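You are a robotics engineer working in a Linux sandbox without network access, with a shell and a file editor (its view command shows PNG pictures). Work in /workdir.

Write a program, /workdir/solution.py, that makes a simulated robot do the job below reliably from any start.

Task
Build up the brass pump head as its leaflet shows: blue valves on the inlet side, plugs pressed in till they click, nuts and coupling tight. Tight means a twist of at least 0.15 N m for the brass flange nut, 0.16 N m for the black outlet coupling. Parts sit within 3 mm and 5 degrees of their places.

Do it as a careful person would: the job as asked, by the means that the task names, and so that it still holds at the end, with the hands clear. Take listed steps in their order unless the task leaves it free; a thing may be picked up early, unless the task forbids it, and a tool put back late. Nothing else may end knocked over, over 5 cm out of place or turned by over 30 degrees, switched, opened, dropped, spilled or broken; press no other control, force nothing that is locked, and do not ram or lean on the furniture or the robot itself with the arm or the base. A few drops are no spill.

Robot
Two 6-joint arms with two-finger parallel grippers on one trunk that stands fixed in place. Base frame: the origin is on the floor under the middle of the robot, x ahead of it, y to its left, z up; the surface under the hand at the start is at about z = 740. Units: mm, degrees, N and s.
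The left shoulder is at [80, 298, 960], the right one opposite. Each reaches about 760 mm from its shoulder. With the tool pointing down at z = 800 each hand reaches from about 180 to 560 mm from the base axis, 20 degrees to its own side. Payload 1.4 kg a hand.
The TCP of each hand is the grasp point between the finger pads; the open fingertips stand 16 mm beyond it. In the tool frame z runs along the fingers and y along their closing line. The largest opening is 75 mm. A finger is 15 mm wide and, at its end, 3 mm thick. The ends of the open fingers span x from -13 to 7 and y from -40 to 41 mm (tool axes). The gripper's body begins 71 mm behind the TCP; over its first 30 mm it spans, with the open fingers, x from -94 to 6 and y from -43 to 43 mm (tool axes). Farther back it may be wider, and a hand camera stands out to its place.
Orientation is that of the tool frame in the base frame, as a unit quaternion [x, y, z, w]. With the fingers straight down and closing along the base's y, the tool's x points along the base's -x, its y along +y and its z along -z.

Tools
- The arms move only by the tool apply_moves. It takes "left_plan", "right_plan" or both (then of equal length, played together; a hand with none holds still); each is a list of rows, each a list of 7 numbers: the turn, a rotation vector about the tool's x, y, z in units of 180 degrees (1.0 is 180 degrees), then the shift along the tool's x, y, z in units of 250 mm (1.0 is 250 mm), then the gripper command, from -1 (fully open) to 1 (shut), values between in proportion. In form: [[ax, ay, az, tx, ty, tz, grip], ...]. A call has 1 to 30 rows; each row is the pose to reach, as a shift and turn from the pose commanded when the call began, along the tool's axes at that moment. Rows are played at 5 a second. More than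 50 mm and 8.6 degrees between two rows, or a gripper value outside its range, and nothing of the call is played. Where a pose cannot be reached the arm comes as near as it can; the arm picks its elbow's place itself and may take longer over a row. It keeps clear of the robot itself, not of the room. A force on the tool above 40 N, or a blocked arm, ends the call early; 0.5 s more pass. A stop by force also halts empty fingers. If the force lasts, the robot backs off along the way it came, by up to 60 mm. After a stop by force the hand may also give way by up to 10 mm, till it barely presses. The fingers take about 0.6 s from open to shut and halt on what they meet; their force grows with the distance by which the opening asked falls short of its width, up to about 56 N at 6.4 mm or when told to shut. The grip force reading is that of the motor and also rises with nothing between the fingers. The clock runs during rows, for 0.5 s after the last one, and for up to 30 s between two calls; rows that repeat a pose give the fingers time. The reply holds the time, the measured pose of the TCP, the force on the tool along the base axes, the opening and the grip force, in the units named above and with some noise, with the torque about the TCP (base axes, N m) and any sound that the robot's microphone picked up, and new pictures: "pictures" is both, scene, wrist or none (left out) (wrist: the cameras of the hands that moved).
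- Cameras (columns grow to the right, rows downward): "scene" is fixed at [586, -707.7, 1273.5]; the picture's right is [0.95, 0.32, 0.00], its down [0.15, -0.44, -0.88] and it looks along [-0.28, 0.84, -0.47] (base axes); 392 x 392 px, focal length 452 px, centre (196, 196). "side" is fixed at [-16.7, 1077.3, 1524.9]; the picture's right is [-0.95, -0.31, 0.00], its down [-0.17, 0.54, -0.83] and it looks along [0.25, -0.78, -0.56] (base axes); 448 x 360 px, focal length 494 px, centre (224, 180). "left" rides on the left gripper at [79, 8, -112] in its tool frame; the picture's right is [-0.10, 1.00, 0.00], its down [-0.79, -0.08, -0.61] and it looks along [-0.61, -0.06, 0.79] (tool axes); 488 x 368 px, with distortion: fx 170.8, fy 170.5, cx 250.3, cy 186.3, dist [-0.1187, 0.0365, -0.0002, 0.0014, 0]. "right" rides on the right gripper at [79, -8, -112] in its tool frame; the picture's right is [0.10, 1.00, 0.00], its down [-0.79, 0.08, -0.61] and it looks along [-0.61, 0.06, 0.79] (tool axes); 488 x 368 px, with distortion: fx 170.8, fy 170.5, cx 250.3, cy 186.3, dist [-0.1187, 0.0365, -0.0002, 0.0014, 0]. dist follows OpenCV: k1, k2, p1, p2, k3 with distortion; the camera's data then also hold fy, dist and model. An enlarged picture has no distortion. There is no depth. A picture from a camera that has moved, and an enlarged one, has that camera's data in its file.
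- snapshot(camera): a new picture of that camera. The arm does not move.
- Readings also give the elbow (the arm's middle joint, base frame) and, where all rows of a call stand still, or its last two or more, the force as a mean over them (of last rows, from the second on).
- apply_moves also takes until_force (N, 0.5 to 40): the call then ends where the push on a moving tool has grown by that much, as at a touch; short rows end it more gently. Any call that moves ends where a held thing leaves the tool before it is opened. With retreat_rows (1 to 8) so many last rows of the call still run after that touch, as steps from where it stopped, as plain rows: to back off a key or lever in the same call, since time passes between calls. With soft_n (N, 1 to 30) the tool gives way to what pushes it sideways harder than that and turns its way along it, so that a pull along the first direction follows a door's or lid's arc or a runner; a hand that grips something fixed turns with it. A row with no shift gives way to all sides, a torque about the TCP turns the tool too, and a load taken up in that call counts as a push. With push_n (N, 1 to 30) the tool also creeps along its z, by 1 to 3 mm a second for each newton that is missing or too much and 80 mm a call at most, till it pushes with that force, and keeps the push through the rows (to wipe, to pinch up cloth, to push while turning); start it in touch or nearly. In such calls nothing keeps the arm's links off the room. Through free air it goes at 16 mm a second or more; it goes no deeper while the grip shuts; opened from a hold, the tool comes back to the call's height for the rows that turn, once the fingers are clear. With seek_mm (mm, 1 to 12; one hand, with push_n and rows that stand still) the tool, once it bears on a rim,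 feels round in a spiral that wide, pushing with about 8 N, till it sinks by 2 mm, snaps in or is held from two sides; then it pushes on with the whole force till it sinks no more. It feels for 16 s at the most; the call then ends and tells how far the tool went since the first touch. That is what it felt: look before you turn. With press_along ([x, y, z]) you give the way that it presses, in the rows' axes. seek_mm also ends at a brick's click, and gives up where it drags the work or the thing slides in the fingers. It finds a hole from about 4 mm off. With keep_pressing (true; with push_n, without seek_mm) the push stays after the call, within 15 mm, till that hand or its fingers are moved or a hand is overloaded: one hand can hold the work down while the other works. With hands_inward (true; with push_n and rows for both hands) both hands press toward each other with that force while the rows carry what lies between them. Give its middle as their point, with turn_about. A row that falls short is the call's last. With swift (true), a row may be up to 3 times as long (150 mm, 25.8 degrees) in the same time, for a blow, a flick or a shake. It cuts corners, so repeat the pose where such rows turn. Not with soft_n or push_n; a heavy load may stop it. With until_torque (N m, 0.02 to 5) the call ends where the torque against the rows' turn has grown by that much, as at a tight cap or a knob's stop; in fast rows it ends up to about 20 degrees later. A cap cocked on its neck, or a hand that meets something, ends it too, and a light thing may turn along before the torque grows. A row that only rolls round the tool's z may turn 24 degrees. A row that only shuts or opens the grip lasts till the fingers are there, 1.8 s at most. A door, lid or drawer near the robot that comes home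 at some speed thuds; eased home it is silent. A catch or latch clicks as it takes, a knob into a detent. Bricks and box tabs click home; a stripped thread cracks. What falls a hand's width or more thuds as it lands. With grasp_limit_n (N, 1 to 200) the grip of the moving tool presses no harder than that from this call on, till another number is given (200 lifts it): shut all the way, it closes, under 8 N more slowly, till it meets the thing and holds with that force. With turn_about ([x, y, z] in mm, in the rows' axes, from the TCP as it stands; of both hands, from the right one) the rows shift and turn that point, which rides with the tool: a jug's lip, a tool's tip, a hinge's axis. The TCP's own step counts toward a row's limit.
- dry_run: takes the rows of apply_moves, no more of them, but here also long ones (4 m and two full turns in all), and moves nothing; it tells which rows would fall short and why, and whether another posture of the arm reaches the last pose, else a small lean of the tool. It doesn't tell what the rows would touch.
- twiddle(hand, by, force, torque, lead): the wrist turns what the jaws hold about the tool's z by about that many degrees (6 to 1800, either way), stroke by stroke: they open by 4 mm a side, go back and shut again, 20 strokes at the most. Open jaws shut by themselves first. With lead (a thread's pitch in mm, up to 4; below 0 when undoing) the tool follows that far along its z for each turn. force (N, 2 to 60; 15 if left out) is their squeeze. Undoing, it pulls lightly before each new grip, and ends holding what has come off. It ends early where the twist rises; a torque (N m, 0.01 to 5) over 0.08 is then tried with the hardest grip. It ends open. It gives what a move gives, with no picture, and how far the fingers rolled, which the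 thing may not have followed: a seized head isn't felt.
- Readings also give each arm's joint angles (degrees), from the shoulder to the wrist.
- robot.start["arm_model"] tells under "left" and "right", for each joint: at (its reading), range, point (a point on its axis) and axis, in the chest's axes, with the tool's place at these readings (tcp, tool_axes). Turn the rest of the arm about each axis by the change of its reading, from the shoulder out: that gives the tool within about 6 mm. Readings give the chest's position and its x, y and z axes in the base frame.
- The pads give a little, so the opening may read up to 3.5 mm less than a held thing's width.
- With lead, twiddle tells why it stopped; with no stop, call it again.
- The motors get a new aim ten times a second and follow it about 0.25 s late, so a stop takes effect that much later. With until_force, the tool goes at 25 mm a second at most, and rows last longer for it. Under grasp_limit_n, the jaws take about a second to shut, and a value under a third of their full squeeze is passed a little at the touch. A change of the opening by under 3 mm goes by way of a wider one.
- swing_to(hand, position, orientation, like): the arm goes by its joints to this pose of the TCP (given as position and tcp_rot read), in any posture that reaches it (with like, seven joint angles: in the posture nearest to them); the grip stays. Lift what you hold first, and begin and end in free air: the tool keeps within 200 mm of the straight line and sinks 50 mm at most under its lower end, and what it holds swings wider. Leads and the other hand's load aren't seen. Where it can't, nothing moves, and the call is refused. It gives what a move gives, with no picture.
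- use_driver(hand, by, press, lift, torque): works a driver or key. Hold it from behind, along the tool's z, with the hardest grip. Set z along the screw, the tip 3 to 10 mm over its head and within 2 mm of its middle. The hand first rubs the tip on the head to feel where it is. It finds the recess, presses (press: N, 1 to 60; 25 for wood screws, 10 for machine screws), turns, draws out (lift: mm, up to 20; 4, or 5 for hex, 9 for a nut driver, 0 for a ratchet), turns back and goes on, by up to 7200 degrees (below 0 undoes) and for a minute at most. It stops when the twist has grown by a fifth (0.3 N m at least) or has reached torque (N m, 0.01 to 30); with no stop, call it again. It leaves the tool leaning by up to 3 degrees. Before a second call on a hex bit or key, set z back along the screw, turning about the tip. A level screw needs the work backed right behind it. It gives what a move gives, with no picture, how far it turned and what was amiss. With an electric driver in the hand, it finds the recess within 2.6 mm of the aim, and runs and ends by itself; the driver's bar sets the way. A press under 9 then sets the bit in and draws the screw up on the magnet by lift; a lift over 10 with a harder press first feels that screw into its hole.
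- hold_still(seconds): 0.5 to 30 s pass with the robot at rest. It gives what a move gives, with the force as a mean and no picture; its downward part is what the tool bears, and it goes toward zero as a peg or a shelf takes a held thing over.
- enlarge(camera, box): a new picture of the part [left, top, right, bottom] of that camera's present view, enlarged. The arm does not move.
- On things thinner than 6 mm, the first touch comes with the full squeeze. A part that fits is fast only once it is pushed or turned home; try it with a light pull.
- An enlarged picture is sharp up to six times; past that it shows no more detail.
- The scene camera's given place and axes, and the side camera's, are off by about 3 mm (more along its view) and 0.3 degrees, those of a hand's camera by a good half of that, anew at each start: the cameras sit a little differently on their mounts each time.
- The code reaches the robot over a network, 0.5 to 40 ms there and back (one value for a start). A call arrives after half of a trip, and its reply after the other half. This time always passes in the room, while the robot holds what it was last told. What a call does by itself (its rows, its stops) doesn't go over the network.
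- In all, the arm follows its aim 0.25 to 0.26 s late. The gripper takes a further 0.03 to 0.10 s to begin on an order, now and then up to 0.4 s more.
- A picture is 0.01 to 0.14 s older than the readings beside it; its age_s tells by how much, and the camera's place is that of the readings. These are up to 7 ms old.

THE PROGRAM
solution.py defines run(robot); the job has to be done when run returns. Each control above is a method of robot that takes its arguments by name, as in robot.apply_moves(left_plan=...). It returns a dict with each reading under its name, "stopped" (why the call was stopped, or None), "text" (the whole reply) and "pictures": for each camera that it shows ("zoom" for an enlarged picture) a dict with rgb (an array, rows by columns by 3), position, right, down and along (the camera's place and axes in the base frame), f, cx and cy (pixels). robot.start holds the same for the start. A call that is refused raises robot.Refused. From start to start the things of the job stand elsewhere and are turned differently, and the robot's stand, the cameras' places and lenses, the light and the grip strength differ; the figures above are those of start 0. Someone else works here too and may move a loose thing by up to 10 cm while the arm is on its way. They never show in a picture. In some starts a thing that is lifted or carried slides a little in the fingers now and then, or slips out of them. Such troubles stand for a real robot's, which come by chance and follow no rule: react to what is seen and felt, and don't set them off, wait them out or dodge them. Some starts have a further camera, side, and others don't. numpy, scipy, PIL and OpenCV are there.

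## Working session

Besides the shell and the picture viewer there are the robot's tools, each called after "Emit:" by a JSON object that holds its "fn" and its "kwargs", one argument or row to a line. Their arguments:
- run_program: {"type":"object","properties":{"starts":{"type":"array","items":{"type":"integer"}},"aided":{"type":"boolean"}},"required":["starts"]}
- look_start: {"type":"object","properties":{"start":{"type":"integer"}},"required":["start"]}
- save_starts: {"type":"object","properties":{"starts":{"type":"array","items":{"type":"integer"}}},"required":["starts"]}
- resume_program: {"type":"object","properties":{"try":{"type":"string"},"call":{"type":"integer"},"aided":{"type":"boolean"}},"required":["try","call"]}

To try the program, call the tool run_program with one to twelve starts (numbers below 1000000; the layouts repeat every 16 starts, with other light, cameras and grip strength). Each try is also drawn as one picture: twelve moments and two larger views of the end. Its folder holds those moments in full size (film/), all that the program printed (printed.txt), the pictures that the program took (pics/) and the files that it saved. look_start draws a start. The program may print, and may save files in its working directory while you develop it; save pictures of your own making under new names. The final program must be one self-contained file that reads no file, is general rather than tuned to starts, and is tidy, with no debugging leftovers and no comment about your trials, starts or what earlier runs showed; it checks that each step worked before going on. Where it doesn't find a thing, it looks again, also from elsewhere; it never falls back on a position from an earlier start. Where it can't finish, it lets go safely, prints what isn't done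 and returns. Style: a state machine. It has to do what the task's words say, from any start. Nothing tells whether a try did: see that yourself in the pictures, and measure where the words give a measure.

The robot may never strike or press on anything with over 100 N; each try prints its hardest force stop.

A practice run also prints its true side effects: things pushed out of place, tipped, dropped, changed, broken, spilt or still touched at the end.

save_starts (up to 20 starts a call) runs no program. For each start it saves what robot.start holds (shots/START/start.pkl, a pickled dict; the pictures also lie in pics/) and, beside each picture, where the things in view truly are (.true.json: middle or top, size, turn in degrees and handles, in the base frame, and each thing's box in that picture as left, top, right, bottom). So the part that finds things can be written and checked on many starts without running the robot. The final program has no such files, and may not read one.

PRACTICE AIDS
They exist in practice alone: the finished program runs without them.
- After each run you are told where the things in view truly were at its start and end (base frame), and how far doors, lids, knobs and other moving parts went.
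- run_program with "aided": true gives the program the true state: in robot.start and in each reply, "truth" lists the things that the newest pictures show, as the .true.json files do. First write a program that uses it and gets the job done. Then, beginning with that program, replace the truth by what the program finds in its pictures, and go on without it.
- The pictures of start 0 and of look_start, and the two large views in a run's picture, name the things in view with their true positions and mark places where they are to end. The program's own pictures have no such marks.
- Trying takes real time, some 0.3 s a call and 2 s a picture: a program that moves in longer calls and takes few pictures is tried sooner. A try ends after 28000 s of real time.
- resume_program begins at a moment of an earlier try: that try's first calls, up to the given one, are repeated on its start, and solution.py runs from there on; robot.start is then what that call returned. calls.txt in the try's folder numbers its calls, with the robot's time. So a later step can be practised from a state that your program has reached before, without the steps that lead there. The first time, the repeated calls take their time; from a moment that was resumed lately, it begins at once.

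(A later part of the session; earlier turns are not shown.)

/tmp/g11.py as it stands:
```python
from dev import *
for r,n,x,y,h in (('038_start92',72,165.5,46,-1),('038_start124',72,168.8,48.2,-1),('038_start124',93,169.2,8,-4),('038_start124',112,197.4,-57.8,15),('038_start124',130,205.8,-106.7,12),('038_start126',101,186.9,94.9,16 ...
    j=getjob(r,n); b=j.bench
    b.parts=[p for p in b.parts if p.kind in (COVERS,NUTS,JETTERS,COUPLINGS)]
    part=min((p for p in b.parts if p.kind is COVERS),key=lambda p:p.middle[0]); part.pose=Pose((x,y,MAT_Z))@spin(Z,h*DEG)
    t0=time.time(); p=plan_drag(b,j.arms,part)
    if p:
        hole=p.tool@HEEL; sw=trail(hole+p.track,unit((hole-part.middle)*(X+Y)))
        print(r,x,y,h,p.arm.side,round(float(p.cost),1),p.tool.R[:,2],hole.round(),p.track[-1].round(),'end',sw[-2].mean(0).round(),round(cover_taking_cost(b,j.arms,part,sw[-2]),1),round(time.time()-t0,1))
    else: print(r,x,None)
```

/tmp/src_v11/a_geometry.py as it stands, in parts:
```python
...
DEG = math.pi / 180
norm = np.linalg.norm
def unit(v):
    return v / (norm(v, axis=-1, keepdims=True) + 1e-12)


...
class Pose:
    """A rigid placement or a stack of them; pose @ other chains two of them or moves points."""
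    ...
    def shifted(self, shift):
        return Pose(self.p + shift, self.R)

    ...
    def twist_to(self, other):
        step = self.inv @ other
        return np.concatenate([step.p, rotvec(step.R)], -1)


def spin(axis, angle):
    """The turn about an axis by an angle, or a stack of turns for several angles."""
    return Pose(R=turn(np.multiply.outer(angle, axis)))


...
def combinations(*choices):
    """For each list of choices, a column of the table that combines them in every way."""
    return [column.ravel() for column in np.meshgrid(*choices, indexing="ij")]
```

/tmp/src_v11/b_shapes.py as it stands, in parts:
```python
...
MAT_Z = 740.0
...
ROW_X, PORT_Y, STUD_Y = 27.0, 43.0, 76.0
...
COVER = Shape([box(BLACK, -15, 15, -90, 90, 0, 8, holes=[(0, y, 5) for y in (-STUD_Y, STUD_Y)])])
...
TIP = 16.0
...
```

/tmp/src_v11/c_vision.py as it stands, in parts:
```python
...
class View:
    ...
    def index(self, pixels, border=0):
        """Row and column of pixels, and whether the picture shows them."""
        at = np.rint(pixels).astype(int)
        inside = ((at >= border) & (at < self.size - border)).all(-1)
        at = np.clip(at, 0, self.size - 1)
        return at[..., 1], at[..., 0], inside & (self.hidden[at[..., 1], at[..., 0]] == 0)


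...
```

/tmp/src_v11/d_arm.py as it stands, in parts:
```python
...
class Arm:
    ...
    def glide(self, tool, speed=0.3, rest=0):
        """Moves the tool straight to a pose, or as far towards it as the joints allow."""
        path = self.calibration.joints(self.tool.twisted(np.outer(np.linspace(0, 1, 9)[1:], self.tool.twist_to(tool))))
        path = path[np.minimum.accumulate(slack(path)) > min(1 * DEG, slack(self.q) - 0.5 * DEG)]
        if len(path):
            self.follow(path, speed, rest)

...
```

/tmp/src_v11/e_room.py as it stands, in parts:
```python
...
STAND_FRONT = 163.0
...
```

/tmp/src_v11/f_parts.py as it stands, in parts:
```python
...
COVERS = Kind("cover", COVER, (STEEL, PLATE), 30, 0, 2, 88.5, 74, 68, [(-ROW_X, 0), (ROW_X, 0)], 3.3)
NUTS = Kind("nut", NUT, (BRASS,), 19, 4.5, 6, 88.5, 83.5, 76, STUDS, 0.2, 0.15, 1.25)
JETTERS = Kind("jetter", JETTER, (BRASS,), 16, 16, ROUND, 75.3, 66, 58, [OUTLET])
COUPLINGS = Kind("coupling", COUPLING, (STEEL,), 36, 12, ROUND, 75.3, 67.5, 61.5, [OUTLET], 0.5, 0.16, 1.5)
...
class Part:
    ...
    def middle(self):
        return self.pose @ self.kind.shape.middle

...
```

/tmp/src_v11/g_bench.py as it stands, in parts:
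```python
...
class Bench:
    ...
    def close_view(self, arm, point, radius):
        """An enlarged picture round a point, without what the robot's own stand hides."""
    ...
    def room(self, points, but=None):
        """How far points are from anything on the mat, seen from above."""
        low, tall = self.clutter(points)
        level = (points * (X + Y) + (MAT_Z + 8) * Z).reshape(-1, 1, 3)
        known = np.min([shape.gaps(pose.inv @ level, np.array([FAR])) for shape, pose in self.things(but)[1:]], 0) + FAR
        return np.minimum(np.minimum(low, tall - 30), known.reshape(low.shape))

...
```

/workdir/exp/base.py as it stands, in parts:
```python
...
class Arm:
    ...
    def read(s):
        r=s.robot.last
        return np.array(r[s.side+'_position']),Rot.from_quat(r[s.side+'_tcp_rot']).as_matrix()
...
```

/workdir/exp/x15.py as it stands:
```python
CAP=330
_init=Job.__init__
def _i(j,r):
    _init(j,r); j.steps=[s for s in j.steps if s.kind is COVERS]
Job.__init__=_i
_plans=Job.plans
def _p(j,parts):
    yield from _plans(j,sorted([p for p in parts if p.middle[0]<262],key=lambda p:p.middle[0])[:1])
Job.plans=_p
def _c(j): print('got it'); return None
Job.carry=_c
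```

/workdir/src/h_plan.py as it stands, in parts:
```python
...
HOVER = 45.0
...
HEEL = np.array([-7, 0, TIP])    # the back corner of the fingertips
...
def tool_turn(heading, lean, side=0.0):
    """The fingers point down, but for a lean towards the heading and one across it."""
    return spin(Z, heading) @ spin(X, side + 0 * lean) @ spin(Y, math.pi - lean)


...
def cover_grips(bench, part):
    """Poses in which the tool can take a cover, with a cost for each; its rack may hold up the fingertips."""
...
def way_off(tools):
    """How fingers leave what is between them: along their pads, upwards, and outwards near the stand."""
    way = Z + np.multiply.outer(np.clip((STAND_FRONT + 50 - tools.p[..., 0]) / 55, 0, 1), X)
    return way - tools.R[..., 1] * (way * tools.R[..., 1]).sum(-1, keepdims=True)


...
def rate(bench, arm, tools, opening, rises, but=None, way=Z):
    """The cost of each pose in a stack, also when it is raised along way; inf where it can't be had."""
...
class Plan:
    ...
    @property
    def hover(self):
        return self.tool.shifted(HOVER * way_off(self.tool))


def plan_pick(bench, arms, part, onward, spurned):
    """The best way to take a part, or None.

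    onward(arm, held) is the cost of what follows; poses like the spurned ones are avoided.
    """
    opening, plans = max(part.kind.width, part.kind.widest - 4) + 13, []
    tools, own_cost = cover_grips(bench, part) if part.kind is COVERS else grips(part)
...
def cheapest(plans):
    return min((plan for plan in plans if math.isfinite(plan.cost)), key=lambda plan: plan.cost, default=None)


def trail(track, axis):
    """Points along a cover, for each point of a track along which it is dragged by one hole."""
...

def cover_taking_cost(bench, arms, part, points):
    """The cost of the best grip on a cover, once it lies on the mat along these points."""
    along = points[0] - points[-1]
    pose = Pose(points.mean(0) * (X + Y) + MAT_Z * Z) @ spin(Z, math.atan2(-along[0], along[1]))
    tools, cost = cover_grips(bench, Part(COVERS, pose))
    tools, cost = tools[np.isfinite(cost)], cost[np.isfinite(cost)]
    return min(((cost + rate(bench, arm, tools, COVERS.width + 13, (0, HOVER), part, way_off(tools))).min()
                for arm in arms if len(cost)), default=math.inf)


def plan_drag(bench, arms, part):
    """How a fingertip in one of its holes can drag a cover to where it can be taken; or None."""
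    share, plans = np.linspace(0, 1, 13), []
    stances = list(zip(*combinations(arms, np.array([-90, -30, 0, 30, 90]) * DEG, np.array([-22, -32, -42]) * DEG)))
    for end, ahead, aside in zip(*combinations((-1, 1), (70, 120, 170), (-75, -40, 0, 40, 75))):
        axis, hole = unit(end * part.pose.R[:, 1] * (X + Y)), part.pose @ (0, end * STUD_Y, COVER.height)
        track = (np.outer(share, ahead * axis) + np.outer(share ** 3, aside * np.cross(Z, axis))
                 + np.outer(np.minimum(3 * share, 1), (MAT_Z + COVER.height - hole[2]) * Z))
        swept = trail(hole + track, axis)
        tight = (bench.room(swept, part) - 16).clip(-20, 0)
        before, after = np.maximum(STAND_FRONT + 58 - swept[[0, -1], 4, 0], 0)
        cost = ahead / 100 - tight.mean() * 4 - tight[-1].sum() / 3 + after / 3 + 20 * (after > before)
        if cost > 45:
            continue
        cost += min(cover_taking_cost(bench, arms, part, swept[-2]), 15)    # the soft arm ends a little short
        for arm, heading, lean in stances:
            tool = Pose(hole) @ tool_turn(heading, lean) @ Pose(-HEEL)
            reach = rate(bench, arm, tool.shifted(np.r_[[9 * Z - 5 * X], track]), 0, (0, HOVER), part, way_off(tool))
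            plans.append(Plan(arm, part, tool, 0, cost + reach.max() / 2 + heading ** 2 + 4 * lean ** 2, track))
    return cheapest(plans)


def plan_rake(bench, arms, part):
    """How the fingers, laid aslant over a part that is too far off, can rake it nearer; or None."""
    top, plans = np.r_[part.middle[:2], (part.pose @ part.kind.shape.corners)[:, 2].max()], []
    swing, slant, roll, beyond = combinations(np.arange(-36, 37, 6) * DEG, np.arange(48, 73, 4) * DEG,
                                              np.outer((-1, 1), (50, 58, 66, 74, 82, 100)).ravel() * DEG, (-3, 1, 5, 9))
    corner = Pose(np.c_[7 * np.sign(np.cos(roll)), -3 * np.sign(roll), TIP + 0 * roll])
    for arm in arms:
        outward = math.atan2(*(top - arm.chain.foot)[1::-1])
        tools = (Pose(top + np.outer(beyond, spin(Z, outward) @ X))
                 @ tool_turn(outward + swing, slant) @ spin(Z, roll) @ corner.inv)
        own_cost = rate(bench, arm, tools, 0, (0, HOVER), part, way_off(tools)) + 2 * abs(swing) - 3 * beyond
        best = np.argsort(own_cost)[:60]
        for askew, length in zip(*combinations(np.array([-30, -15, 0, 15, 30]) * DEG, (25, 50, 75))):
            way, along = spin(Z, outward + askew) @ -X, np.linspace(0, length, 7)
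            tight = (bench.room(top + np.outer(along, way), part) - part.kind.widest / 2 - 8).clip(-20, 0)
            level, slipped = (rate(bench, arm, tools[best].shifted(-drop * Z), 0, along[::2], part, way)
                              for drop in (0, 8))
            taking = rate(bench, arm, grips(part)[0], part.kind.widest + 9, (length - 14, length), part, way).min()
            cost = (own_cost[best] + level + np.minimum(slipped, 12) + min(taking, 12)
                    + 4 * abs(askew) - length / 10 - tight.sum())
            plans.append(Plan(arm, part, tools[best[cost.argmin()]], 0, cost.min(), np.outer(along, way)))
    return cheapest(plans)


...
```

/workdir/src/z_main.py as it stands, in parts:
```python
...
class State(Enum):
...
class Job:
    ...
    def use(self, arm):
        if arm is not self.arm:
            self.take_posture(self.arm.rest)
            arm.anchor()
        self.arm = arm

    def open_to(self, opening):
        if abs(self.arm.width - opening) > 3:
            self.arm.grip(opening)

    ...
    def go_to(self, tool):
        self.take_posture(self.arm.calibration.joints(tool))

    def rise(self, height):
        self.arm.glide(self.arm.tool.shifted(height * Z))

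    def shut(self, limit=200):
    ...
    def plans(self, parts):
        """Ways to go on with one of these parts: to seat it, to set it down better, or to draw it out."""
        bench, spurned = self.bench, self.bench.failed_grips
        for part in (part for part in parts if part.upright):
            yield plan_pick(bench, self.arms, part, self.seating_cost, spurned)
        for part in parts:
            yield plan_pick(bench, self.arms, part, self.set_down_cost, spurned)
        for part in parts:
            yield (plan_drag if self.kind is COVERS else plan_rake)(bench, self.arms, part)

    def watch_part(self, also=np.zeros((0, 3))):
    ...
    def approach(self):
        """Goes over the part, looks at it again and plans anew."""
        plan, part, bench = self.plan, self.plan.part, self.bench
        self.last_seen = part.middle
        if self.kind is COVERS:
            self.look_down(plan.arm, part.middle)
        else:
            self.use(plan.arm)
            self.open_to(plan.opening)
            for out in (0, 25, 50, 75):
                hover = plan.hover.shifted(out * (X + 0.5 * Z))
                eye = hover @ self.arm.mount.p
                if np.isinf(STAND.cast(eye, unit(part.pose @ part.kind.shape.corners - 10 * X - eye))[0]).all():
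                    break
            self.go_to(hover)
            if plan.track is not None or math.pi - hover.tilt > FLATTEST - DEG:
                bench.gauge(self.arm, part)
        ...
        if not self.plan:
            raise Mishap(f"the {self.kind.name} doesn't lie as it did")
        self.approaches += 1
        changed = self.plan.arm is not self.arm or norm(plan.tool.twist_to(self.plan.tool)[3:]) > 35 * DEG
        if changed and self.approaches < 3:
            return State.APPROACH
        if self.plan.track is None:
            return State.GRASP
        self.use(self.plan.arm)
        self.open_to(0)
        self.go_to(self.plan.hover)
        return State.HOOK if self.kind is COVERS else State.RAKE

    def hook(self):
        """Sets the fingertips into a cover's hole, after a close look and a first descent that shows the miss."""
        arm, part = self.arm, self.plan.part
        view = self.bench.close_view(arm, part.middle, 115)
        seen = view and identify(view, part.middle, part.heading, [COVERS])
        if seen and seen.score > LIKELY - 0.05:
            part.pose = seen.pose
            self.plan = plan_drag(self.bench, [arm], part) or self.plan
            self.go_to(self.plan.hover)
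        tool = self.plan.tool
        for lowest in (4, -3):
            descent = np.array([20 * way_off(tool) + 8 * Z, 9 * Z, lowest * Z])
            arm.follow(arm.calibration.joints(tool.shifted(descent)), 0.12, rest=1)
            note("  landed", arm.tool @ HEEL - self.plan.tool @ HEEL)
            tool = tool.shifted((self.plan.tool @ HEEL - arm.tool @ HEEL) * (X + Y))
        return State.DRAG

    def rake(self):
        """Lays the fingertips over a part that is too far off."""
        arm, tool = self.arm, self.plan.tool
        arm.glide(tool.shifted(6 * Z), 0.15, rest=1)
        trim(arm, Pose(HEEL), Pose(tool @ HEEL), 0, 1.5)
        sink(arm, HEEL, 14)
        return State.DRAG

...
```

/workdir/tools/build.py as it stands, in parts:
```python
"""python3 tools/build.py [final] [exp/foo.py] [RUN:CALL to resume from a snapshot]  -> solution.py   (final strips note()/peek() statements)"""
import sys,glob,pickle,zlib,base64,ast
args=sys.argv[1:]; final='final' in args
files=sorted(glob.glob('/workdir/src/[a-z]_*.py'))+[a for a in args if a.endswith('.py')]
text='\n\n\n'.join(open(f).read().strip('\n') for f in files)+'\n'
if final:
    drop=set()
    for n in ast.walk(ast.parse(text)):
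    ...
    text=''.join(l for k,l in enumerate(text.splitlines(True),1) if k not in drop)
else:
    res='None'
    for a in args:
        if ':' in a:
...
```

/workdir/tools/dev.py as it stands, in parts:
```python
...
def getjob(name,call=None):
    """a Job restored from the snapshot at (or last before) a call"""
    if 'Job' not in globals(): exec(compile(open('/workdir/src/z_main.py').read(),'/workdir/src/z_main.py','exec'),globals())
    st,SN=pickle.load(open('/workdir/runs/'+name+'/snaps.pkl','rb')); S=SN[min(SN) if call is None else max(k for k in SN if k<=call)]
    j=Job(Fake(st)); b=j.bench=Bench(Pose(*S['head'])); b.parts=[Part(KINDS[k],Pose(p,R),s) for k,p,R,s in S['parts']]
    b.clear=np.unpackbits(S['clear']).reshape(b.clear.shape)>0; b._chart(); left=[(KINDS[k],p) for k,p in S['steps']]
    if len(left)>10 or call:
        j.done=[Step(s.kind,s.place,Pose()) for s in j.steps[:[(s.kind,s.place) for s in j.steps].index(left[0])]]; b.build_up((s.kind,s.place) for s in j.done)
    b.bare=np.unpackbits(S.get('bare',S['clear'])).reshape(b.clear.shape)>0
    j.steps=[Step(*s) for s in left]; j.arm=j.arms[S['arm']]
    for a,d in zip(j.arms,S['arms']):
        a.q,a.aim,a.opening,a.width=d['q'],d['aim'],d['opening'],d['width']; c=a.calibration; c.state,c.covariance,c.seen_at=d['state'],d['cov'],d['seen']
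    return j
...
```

View /workdir/view/g3.png

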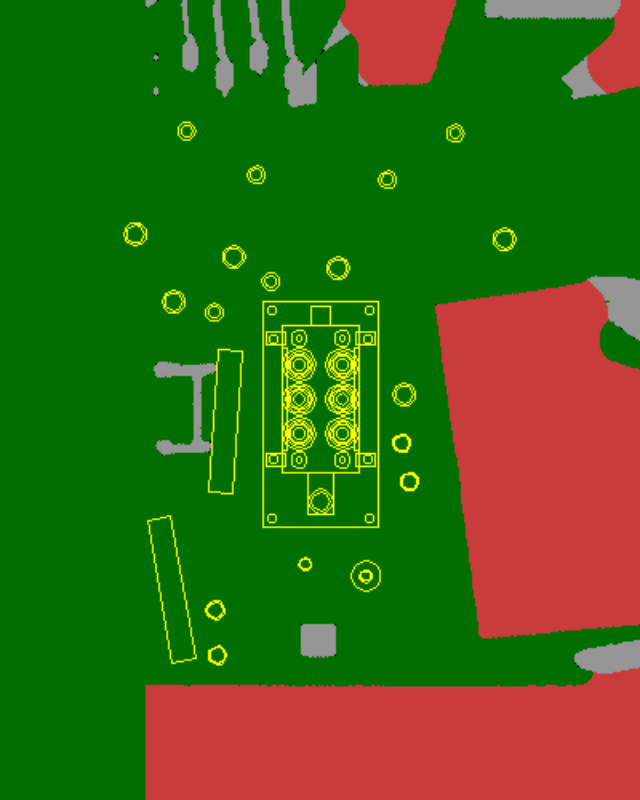

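```bash
cd /workdir && python3 - <<'E'
p='src/h_plan.py'; s=open(p).read()
a=s.index('def cover_taking_cost'); b=s.index('def plan_drag')
s=s[:a]+'''def dragged_cost(bench, arm, part, points, onward):
    """The cost of taking a cover and of what follows, once it lies on the mat along these points."""
    along = points[0] - points[-1]
    pose = Pose(points.mean(0) * (X + Y) + MAT_Z * Z) @ spin(Z, math.atan2(-along[0], along[1]))
    tools, cost = cover_grips(bench, Part(COVERS, pose))
    cost += rate(bench, arm, tools, COVERS.width + 13, (0, HOVER), part, way_off(tools))
    return min((cost[k] + onward(arm, tools[k].inv @ pose) for k in np.argsort(cost)[:8] if math.isfinite(cost[k])),
               default=math.inf)


'''+s[b:]
s=s.replace('def plan_drag(bench, arms, part):','def plan_drag(bench, arms, part, onward):')
s=s.replace('''        cost += min(cover_taking_cost(bench, arms, part, swept[-2]), 15)    # the soft arm ends a little short
''','''        lies = swept[norm(track - track[-1], axis=1) > 15][-1]    # the soft arm ends a little short
        cost += min(18, *(dragged_cost(bench, arm, part, lies, onward) for arm in arms))
''')
open(p,'w').write(s)
p='src/z_main.py'; s=open(p).read()
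s=s.replace('''            yield (plan_drag if self.kind is COVERS else plan_rake)(bench, self.arms, part)
''','''            if self.kind is COVERS:
                yield plan_drag(bench, self.arms, part, self.seating_cost)
            else:
                yield plan_rake(bench, self.arms, part)
''')
s=s.replace('''            self.plan = plan_drag(self.bench, [arm], part) or self.plan
            self.go_to(self.plan.hover)
        tool = self.plan.tool
''','''            self.plan = plan_drag(self.bench, self.arms, part, self.seating_cost) or self.plan
            self.hover()
        arm, tool = self.arm, self.plan.tool
''')
s=s.replace('''        arm, part = self.arm, self.plan.part
        view = self.bench.close_view(arm, part.middle, 115)
''','''        self.hover()
        part = self.plan.part
        view = self.bench.close_view(self.arm, part.middle, 115)
''')
s=s.replace('''        self.use(self.plan.arm)
        self.open_to(0)
        self.go_to(self.plan.hover)
        return State.HOOK''','''        return State.HOOK''')
s=s.replace('''        arm, tool = self.arm, self.plan.tool
        arm.glide(tool.shifted(6 * Z), 0.15, rest=1)
''','''        self.hover()
        arm, tool = self.arm, self.plan.tool
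        arm.glide(tool.shifted(6 * Z), 0.15, rest=1)
''')
s=s.replace('''        self.use(self.plan.arm)
        arm, plan = self.arm, self.plan
        self.open_to(plan.opening)
        self.bench.failed_grips.append(plan.tool)
        off = arm.tool.twist_to(plan.hover)
        if norm(off[:3]) > 5 or norm(off[3:]) > 5 * DEG:
            self.go_to(plan.hover)
''','''        arm, plan = self.plan.arm, self.plan
        self.bench.failed_grips.append(plan.tool)
        self.hover()
''')
s=s.replace('''    def rise(self, height):
''','''    def hover(self):
        """Brings the hand that the plan names over its part, opened as planned."""
        self.use(self.plan.arm)
        self.open_to(self.plan.opening)
        off = self.arm.tool.twist_to(self.plan.hover)
        if norm(off[:3]) > 5 or norm(off[3:]) > 5 * DEG:
            self.go_to(self.plan.hover)

    def rise(self, height):
''')
s=s.replace("        self.arm.glide(self.arm.tool.shifted(height * Z))\n","        self.arm.glide(self.arm.tool.shifted(height * Z))\n")
open(p,'w').write(s)
E
sed -i 's/p=plan_drag(b,j.arms,part)/p=plan_drag(b,j.arms,part,j.seating_cost)/; s/round(cover_taking_cost(b,j.arms,part,sw\[-2\]),1)/[round(float(dragged_cost(b,a,part,sw[-3],j.seating_cost)),1) for a in j.arms]/' /tmp/g11.py; ./py /tmp/g11.py
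```

```text
038_start92 165.5 46 -1 left 12.9 [-0.46 -0.26 -0.85] [167. 122. 748.] [ 78. 169.   0.] end [200. 206. 748.] [inf, inf] 8.0
038_start124 168.8 48.2 -1 right 26.5 [-0.53  0.   -0.85] [167. -28. 748.] [  72. -171.    0.] end [ 198. -113.  748.] [inf, inf] 10.3
038_start124 169.2 8 -4 left 18.6 [-0.46 -0.26 -0.85] [175.  84. 748.] [ 87. 164.   0.] end [212. 166. 748.] [5.9, inf] 10.7
038_start124 197.4 -57.8 15 right 13.2 [-0.37  0.   -0.93] [ 217. -131.  748.] [  31. -116.    0.] end [ 226. -164.  748.] [4.0, inf] 12.4
038_start124 205.8 -106.7 12 right 27.4 [-0.37  0.   -0.93] [ 222. -181.  748.] [ 15. -68.   0.] end [ 219. -169.  748.] [6.2, inf] 10.9
038_start126 186.9 94.9 163 left 6.0 [-0.37  0.   -0.93] [209. 168. 748.] [107.  93.   0.] end [249. 197. 748.] [3.6, inf] 11.1
038_start126 204 153.2 164 left 5.5 [-0.37  0.   -0.93] [225. 226. 748.] [91. 47.  0.] end [249. 214. 748.] [3.6, inf] 9.4
038_start92 160 None
```

```bash
cd /workdir && cat > /tmp/g7.py <<'E'
from dev import *
for r,n in (('038_start92',72),('038_start124',72)):
  j=getjob(r,n); b=j.bench
  b.parts=[p for p in b.parts if p.kind in (COVERS,NUTS,JETTERS,COUPLINGS)]
  part=min((p for p in b.parts if p.kind is COVERS),key=lambda p:p.middle[0])
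  H,L,S=combinations(np.array([-30,0,30]),np.array([-22,-30,-37,-45]),np.array([0,-30,30,-55,55]))
  for x in (168,160,152):
   for y in (-234,-30,122):
    hole=np.array([x,y,748.]); tools=Pose(hole)@tool_turn(H*DEG,L*DEG)@spin(Z,S*DEG)@Pose(-HEEL)
    out=[]
    for a in j.arms:
        c=np.maximum(rate(b,a,tools,0,(0,HOVER),part,way_off(tools)),rate(b,a,tools.shifted(7*Z-4*X),0,(0,HOVER),part,way_off(tools)))
        out+=[(round(c[k]),a.side[0],int(H[k]),int(L[k]),int(S[k])) for k in np.flatnonzero(np.isfinite(c))]
    print(x,y,len(out),str([o for o in sorted(out) if o[4]==0][:3]+['|']+[o for o in sorted(out) if o[4]][:5]).replace(' ',''))
E
./py /tmp/g7.py
```

```text
168 -234 27 [(1,'r',0,-30,0),(7,'r',-30,-30,0),(17,'r',-30,-37,0),'|',(1,'r',-30,-37,-55),(1,'r',0,-37,-55),(1,'r',0,-30,-55),(1,'r',0,-30,-30),(1,'r',0,-30,30)]
168 -30 33 [(2,'l',0,-30,0),(2,'l',30,-30,0),(2,'r',-30,-37,0),'|',(2,'l',0,-37,-55),(2,'l',0,-37,30),(2,'l',0,-37,55),(2,'l',0,-30,-55),(2,'l',0,-30,-30)]
168 122 27 [(2,'l',0,-30,0),(2,'l',0,-22,0),(2,'l',30,-30,0),'|',(1,'l',-30,-30,-30),(1,'l',0,-30,-55),(1,'l',0,-30,-30),(2,'l',-30,-37,-55),(2,'l',-30,-37,30)]
160 -234 9 ['|',(1,'r',0,-37,-55),(2,'r',-30,-37,-30),(2,'r',0,-45,-55),(2,'r',0,-37,-30),(2,'r',0,-37,30)]
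160 -30 5 ['|',(2,'l',0,-37,-55),(2,'l',0,-37,30),(2,'r',0,-37,55),(3,'l',0,-45,55),(3,'r',0,-37,30)]
160 122 7 [(2,'l',30,-37,0),'|',(2,'l',-30,-45,55),(2,'l',0,-37,-55),(2,'l',0,-37,55),(2,'l',30,-45,-55),(2,'l',30,-37,-30)]
152 -234 2 ['|',(2,'r',0,-45,-55),(5,'r',0,-45,55)]
152 -30 1 ['|',(3,'r',0,-45,55)]
152 122 1 ['|',(4,'l',30,-45,-55)]
168 -234 21 [(1,'r',0,-30,0),(20,'r',-30,-37,0),'|',(1,'r',-30,-37,-55),(1,'r',0,-37,-55),(1,'r',0,-30,-30),(1,'r',0,-30,30),(1,'r',0,-30,55)]
168 -30 15 [(2,'r',-30,-37,0),(2,'r',0,-30,0),'|',(2,'l',0,-37,-55),(2,'l',0,-37,30),(2,'l',0,-37,55),(2,'l',30,-37,-30),(2,'r',-30,-37,-55)]
168 122 12 [(2,'l',0,-30,0),(2,'l',30,-37,0),(5,'r',0,-30,0),'|',(2,'l',-30,-45,55),(2,'l',-30,-37,55),(2,'l',0,-37,-55),(2,'l',0,-37,55),(2,'l',30,-45,-55)]
160 -234 5 ['|',(2,'r',0,-45,-55),(2,'r',0,-37,30),(2,'r',0,-37,55),(5,'r',0,-45,55),(68,'r',-30,-45,55)]
160 -30 2 ['|',(3,'l',0,-45,55),(3,'r',0,-45,55)]
160 122 1 ['|',(2,'l',30,-45,-55)]
152 -234 0 ['|']
152 -30 0 ['|']
152 122 0 ['|']
```

```bash
cd /workdir && python3 - <<'E'
p='src/h_plan.py'; s=open(p).read()
a=s.index('def plan_drag'); b=s.index('def plan_rake')
s=s[:a]+'''def hooks(bench, arms, part, hole):
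    """The best few plans for putting a corner of the shut fingers into a cover's hole."""
    heading, lean, roll = np.radians(combinations((-90, -30, 0, 30, 90), (-22, -30, -37, -45), (0, -30, 30, -55, 55)))
    tools = Pose(hole) @ tool_turn(heading, lean) @ spin(Z, roll) @ Pose(-HEEL - np.outer(2 * np.sign(roll), Y))
    for arm in arms:
        down, above = (rate(bench, arm, tools.shifted(shift), 0, (0, HOVER), part, way_off(tools))
                       for shift in (0, 7 * Z - 4 * X))
        cost = np.maximum(down, above) / 4 + heading ** 2 + 4 * lean ** 2 + 4 * abs(roll)
        yield from (Plan(arm, part, tools[k], 0, cost[k]) for k in np.argsort(cost)[:6] if math.isfinite(cost[k]))


def plan_drag(bench, arms, part, onward):
    """How a fingertip in one of its holes can drag a cover to where it can be taken; or None."""
    share, plans = np.linspace(0, 1, 13), []
    for end in (-1, 1):
        axis, hole = unit(end * part.pose.R[:, 1] * (X + Y)), part.pose @ (0, end * STUD_Y, COVER.height)
        starts = list(hooks(bench, arms, part, hole))
        for ahead, aside in zip(*combinations((70, 120, 170, 220), (-100, -70, -40, 0, 40, 70, 100))):
            track = (np.outer(share, ahead * axis) + np.outer(share ** 3, aside * np.cross(Z, axis))
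                     + np.outer(np.minimum(3 * share, 1), (MAT_Z + COVER.height - hole[2]) * Z))
            swept = trail(hole + track, axis)
            tight = (bench.room(swept, part) - 16).clip(-20, 0)
            before, after = np.maximum(STAND_FRONT + 58 - swept[[0, -1], 4, 0], 0)
            cost = ahead / 100 - tight.mean() * 4 - tight[-1].sum() / 3 + after / 3 + 20 * (after > before)
            if cost > 45 or not starts or any(cost > plan.cost for plan in plans):
                continue
            lies = swept[norm(track - track[-1], axis=1) > 15][-1]    # the soft arm ends a little short
            cost += min(18, *(dragged_cost(bench, arm, part, lies, onward) for arm in arms))
            for start in starts:
                reach = rate(bench, start.arm, start.tool.shifted(track), 0, (0, HOVER), part, way_off(start.tool))
                plans.append(Plan(start.arm, part, start.tool, 0, start.cost + cost + reach.max() / 2, track))
    return cheapest(plans)


'''+s[b:]
open(p,'w').write(s)
E
cat >> /tmp/g11.py <<'E'
for roll in (-55,-30,30,55):
    t=tool_turn(0.,-37*DEG)@spin(Z,roll*DEG)@Pose(-HEEL-2*np.sign(roll)*Y); print(roll,(t@np.array([(-7,-3,TIP),(-7,3,TIP),(7,-3,TIP),(7,3,TIP)]))[:,2])
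E
./py /tmp/g11.py
```

```text
038_start92 165.5 46 -1 left 8.3 [-0.43 -0.25 -0.87] [167. 122. 748.] [103. 168.   0.] end [212. 209. 748.] [5.7, inf] 8.6
038_start124 168.8 48.2 -1 left 8.0 [-0.5   0.   -0.87] [170. 124. 748.] [103. 168.   0.] end [215. 211. 748.] [5.5, inf] 6.5
038_start124 169.2 8 -4 left 9.0 [-0.37  0.   -0.93] [175.  84. 748.] [ 85. 215.   0.] end [215. 210. 748.] [5.6, inf] 6.2
038_start124 197.4 -57.8 15 right 13.5 [-0.37  0.   -0.93] [ 217. -131.  748.] [  31. -116.    0.] end [ 226. -164.  748.] [4.0, inf] 5.9
038_start124 205.8 -106.7 12 right 22.8 [-0.37  0.   -0.93] [ 222. -181.  748.] [112. -48.   0.] end [ 258. -172.  748.] [6.8, 4.4] 5.1
038_start126 186.9 94.9 163 left 6.4 [-0.37  0.   -0.93] [209. 168. 748.] [102.  94.   0.] end [247. 197. 748.] [3.6, inf] 14.3
038_start126 204 153.2 164 left 5.9 [-0.37  0.   -0.93] [225. 226. 748.] [87. 48.  0.] end [247. 214. 748.] [3.6, inf] 10.3
038_start92 160 46 -1 left 8.5 [-0.5   0.   -0.87] [161. 122. 748.] [103. 168.   0.] end [206. 209. 748.] [6.8, inf] 6.8
-55 [-0.49  2.46  4.34  7.3 ]
-30 [-0.3  1.5  7.   8.8]
30 [ 1.5 -0.3  8.8  7. ]
55 [ 2.46 -0.49  7.3   4.34]
```

```bash
cd /workdir && python3 tools/build.py exp/x15.py
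```

```text
built ['exp/x15.py'] 2358
```

Emit:
{"fn": "run_program", "kwargs": {
  "starts": [92,124,126]
}}

```text
start 92: the program ran to its end; ended at 153 s after 95 calls; force stops 0; side effects: ph cover0 is still touched; picture: runs/039_start92/film.png
truly, at the start (base frame, mm): blue check valve middle [488.0, 357.0, 755.0], turned -152.0 degrees; blue check valve middle [272.0, 191.0, 755.0], turned 48.0 degrees; blue check valve middle [324.0, 363.0, 755.0], turned 128.0 degrees; black valve cover middle [173.0, 48.0, 744.0], turned -91.0 degrees; red check valve middle [573.0, 415.0, 755.0], turned 171.0 degrees; red check valve middle [343.0, 230.0, 755.0], turned 78.0 degrees; red check valve middle [238.0, 418.0, 755.0], turned -170.0 degrees; black valve cover middle [286.0, 55.0, 756.0], turned -94.0 degrees; large jetter middle [386.0, -124.0, 753.0], turned -58.0 degrees; valve plug middle [296.0, 260.0, 750.0], turned 94.0 degrees; valve plug middle [221.0, 204.0, 750.0], turned 77.0 degrees; valve plug middle [174.0, 289.0, 750.0], turned 23.0 degrees; brass flange nut middle [506.0, 27.0, 747.0], turned 66.0 degrees; brass flange nut middle [276.0, -238.0, 747.0], turned 136.0 degrees; valve plug middle [634.0, 281.0, 750.0], turned 33.0 degrees; valve plug middle [510.0, 88.0, 750.0], turned 138.0 degrees
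truly, at the end (base frame, mm): blue check valve middle [488.0, 357.0, 755.0], turned -152.0 degrees; blue check valve middle [272.0, 191.0, 755.0], turned 48.0 degrees; blue check valve middle [324.0, 363.0, 755.0], turned 128.0 degrees; black valve cover middle [216.0, -69.0, 783.0], turned -67.0 degrees; red check valve middle [573.0, 415.0, 755.0], turned 171.0 degrees; red check valve middle [343.0, 230.0, 755.0], turned 78.0 degrees; red check valve middle [238.0, 418.0, 755.0], turned -170.0 degrees; black valve cover middle [286.0, 55.0, 756.0], turned -94.0 degrees; large jetter middle [386.0, -124.0, 753.0], turned -58.0 degrees; valve plug middle [296.0, 260.0, 750.0], turned 94.0 degrees; valve plug middle [221.0, 204.0, 750.0], turned 77.0 degrees; valve plug middle [174.0, 289.0, 750.0], turned 23.0 degrees; brass flange nut middle [506.0, 27.0, 747.0], turned 66.0 degrees; brass flange nut middle [276.0, -238.0, 747.0], turned 136.0 degrees; valve plug middle [634.0, 281.0, 750.0], turned 33.0 degrees; valve plug middle [510.0, 88.0, 750.0], turned 138.0 degrees
got it
calls 95 sim 153 real 247 cpu 71

start 124: the program ran to its end; ended at 172 s after 112 calls; force stops 0; side effects: ph cover0 is still touched; picture: runs/039_start124/film.png
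truly, at the start (base frame, mm): blue check valve middle [488.0, 357.0, 755.0], turned -152.0 degrees; blue check valve middle [272.0, 191.0, 755.0], turned 48.0 degrees; blue check valve middle [324.0, 363.0, 755.0], turned 128.0 degrees; black valve cover middle [173.0, 49.0, 744.0], turned -91.0 degrees; red check valve middle [572.0, 415.0, 755.0], turned 171.0 degrees; red check valve middle [343.0, 230.0, 755.0], turned 78.0 degrees; red check valve middle [238.0, 418.0, 755.0], turned -170.0 degrees; black valve cover middle [286.0, 55.0, 756.0], turned -94.0 degrees; large jetter middle [386.0, -124.0, 753.0], turned -58.0 degrees; valve plug middle [296.0, 260.0, 750.0], turned 94.0 degrees; valve plug middle [221.0, 204.0, 750.0], turned 77.0 degrees; valve plug middle [174.0, 289.0, 750.0], turned 23.0 degrees; brass flange nut middle [506.0, 27.0, 747.0], turned 66.0 degrees; brass flange nut middle [276.0, -238.0, 747.0], turned 136.0 degrees; valve plug middle [634.0, 282.0, 750.0], turned 33.0 degrees; valve plug middle [510.0, 88.0, 750.0], turned 138.0 degrees
truly, at the end (base frame, mm): blue check valve middle [488.0, 357.0, 755.0], turned -152.0 degrees; blue check valve middle [272.0, 191.0, 755.0], turned 48.0 degrees; blue check valve middle [324.0, 363.0, 755.0], turned 128.0 degrees; black valve cover middle [217.0, -67.0, 783.0], turned -66.0 degrees; red check valve middle [572.0, 415.0, 755.0], turned 171.0 degrees; red check valve middle [343.0, 230.0, 755.0], turned 78.0 degrees; red check valve middle [238.0, 418.0, 755.0], turned -170.0 degrees; black valve cover middle [286.0, 55.0, 756.0], turned -94.0 degrees; large jetter middle [386.0, -124.0, 753.0], turned -58.0 degrees; valve plug middle [296.0, 260.0, 750.0], turned 94.0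 degrees; valve plug middle [221.0, 204.0, 750.0], turned 77.0 degrees; valve plug middle [174.0, 289.0, 750.0], turned 23.0 degrees; brass flange nut middle [506.0, 27.0, 747.0], turned 66.0 degrees; brass flange nut middle [276.0, -238.0, 747.0], turned 136.0 degrees; valve plug middle [634.0, 282.0, 750.0], turned 33.0 degrees; valve plug middle [510.0, 88.0, 750.0], turned 138.0 degrees
GRASP: the left arm didn't get there
got it
calls 112 sim 172 real 274 cpu 79

start 126: the program ran to its end; ended at 222 s after 108 calls; force stops 0; side effects: ph cover0 is still touched; picture: runs/039_start126/film.png
truly, at the start (base frame, mm): blue check valve middle [280.0, 353.0, 755.0], turned -80.0 degrees; blue check valve middle [377.0, 219.0, 755.0], turned 89.0 degrees; blue check valve middle [406.0, 372.0, 755.0], turned -47.0 degrees; black valve cover middle [189.0, 28.0, 751.0], turned -90.0 degrees; red check valve middle [204.0, 236.0, 755.0], turned -70.0 degrees; red check valve middle [470.0, 290.0, 755.0], turned 66.0 degrees; red check valve middle [575.0, 171.0, 755.0], turned -96.0 degrees; black valve cover middle [279.0, 14.0, 756.0], turned -78.0 degrees; large jetter middle [331.0, -265.0, 753.0], turned 16.0 degrees; valve plug middle [196.0, 296.0, 750.0], turned 178.0 degrees; valve plug middle [544.0, 309.0, 750.0], turned 95.0 degrees; valve plug middle [255.0, 191.0, 750.0], turned 71.0 degrees; brass flange nut middle [323.0, 217.0, 747.0], turned 59.0 degrees; brass flange nut middle [481.0, -217.0, 747.0], turned -85.0 degrees; valve plug middle [457.0, 360.0, 750.0], turned 44.0 degrees; valve plug middle [273.0, 282.0, 750.0], turned 17.0 degrees
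truly, at the end (base frame, mm): blue check valve middle [280.0, 353.0, 755.0], turned -80.0 degrees; blue check valve middle [377.0, 219.0, 755.0], turned 89.0 degrees; blue check valve middle [406.0, 372.0, 755.0], turned -47.0 degrees; black valve cover middle [218.0, 153.0, 788.0], turned -113.0 degrees; red check valve middle [204.0, 236.0, 755.0], turned -70.0 degrees; red check valve middle [470.0, 290.0, 755.0], turned 66.0 degrees; red check valve middle [575.0, 171.0, 755.0], turned -96.0 degrees; black valve cover middle [279.0, 14.0, 756.0], turned -78.0 degrees; large jetter middle [331.0, -265.0, 753.0], turned 16.0 degrees; valve plug middle [196.0, 296.0, 750.0], turned 178.0 degrees; valve plug middle [544.0, 309.0, 750.0], turned 95.0 degrees; valve plug middle [261.0, 192.0, 750.0], turned 67.0 degrees; brass flange nut middle [323.0, 217.0, 747.0], turned 59.0 degrees; brass flange nut middle [481.0, -217.0, 747.0], turned -85.0 degrees; valve plug middle [457.0, 360.0, 750.0], turned 44.0 degrees; valve plug middle [273.0, 282.0, 750.0], turned 17.0 degrees
got it
calls 108 sim 222 real 337 cpu 111
```

```bash
cd /workdir && for s in 92 124 126; do echo == $s; sed -n '/CHOOSE/,$p' runs/039_start$s/notes.txt | grep -h "dragplan\|landed\|dragged\|MISHAP\|down \|SURVEY\|identify cover\|>>"  | awk '/dragplan/{p=$0;next}/identify/{i=$0;next}{if(i)print i;if(p)print p;p="";i="";print}' | cut -c1-130; done
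```

```text
== 92
[72 105s]   identify cover 0.59 [166.5 46. 744.2] tilt 0 heading -1
[72 105s]   dragplan right 8.32 [50. 46. 105. 48. -23. 46.] [165.62 -29.98 748.31] [98.62 -121.13 -0.31]
[74 117s]   landed [2.74 1.18 5.15]
[75 121s]   landed [-0.71 -0.71 -1.25]
[77 126s]   dragged [81.12 -111.84 -2.57] [98.62 -121.13 -0.31] [-0.69 1.87 -0.72 -3.58 3.75 -1.07] [-5.9 0.6 6.8]
[89 142s]   identify cover 0.75 [212. -71.1 743.5] tilt 0 heading 24
[92 150s]   down [-1.96 -0.97 1.43]
== 124
[73 106s]   identify cover 0.55 [169. 44.8 752.1] tilt 43 heading -1
[73 106s]   dragplan right 7.97 [50. 46. 104. 50. -23. 46.] [170.53 -31.28 754.85] [98.13 -121.53 -6.85]
[75 117s]   landed [1.93 -0.19 3.96]
[76 121s]   landed [0.92 0.89 -2.18]
[78 126s]   dragged [80.72 -110.39 -7.65] [98.13 -121.53 -6.85] [-0.69 1.91 -0.54 -4.43 3.93 -1.24] [-4.4 0.1 7.2]
[92 144s]   identify cover 0.83 [215.6 -70.7 743.3] tilt 0 heading 24
[95 151s]    >> apply_moves left hand out of reach, approached as far as the arm can: row 3 (row 3: the arm would meet the robot's
[96 151s] MISHAP the left arm didn't get there
[106 160s]   identify cover 0.84 [215.6 -70.7 743.1] tilt 0 heading 24
[109 169s]   down [-2.01 -1.9 1.89]
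== 126
[71 111s]   identify cover 0.70 [186.7 29.9 751.2] tilt 33 heading -180
[71 111s]   dragplan left 17.98 [-35. 25. 137. 26. 20. -63.] [184.66 105.9 754.41] [70.19 119.89 -6.41]
[72 125s]   landed [2.24 -1.48 3.95]
[73 130s]   landed [-0.51 0.91 -1.33]
[75 135s]   dragged [59.98 118.57 -14.48] [70.19 119.89 -6.41] [0.35 1.11 -0.94 -1.1 -1.5 0.77] [-5.4 -1.1 3.8]
[88 175s]   identify cover 0.62 [177.4 43. 744.4] tilt 0 heading 174
[88 175s]   dragplan left 20.29 [-33. 26. 138. 25. 20. -60.] [185.28 118.58 748.1] [82.12 112.05 -0.1]
[89 187s]   landed [2.76 -0.86 3.81]
[90 192s]   landed [-1.13 0.16 -1.15]
[92 198s]   dragged [64.35 106.44 -3.48] [82.12 112.05 -0.1] [0.66 1.41 -1.08 -2.66 -2.7 0.78] [-5.2 -1.3 5.4]
[102 207s]   identify cover 0.83 [217.1 154.2 743.6] tilt 1 heading 157
[105 218s]   down [-0.33 -1.6 0.53]
```

```bash
cd /workdir && python3 tools/build.py final && python3 /tmp/tidy.py; rm -rf /tmp/src_v12; cp -r src /tmp/src_v12; cp solution.py /tmp/final_v12.py; ls runs | sed 's/.*start//' | sort -nu | tr '\n' ' ' | tail -c 260
```

```text
built ['final'] 2228
unused ['_', 'run']
edges {'eye'}
long []
[]
125 126 127 136 137 138 139 140 141 142 143 144 145 146 147 148 149 150 151 152 153 154 155 156 157 158 159 160 161 162 163 164 165 166 167 168 169 170 171 172 173 174 175 176 177 178 179 180 181 182 183 184 185 186 187 189 191 193 200 201 202 203 215 216 232 
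```

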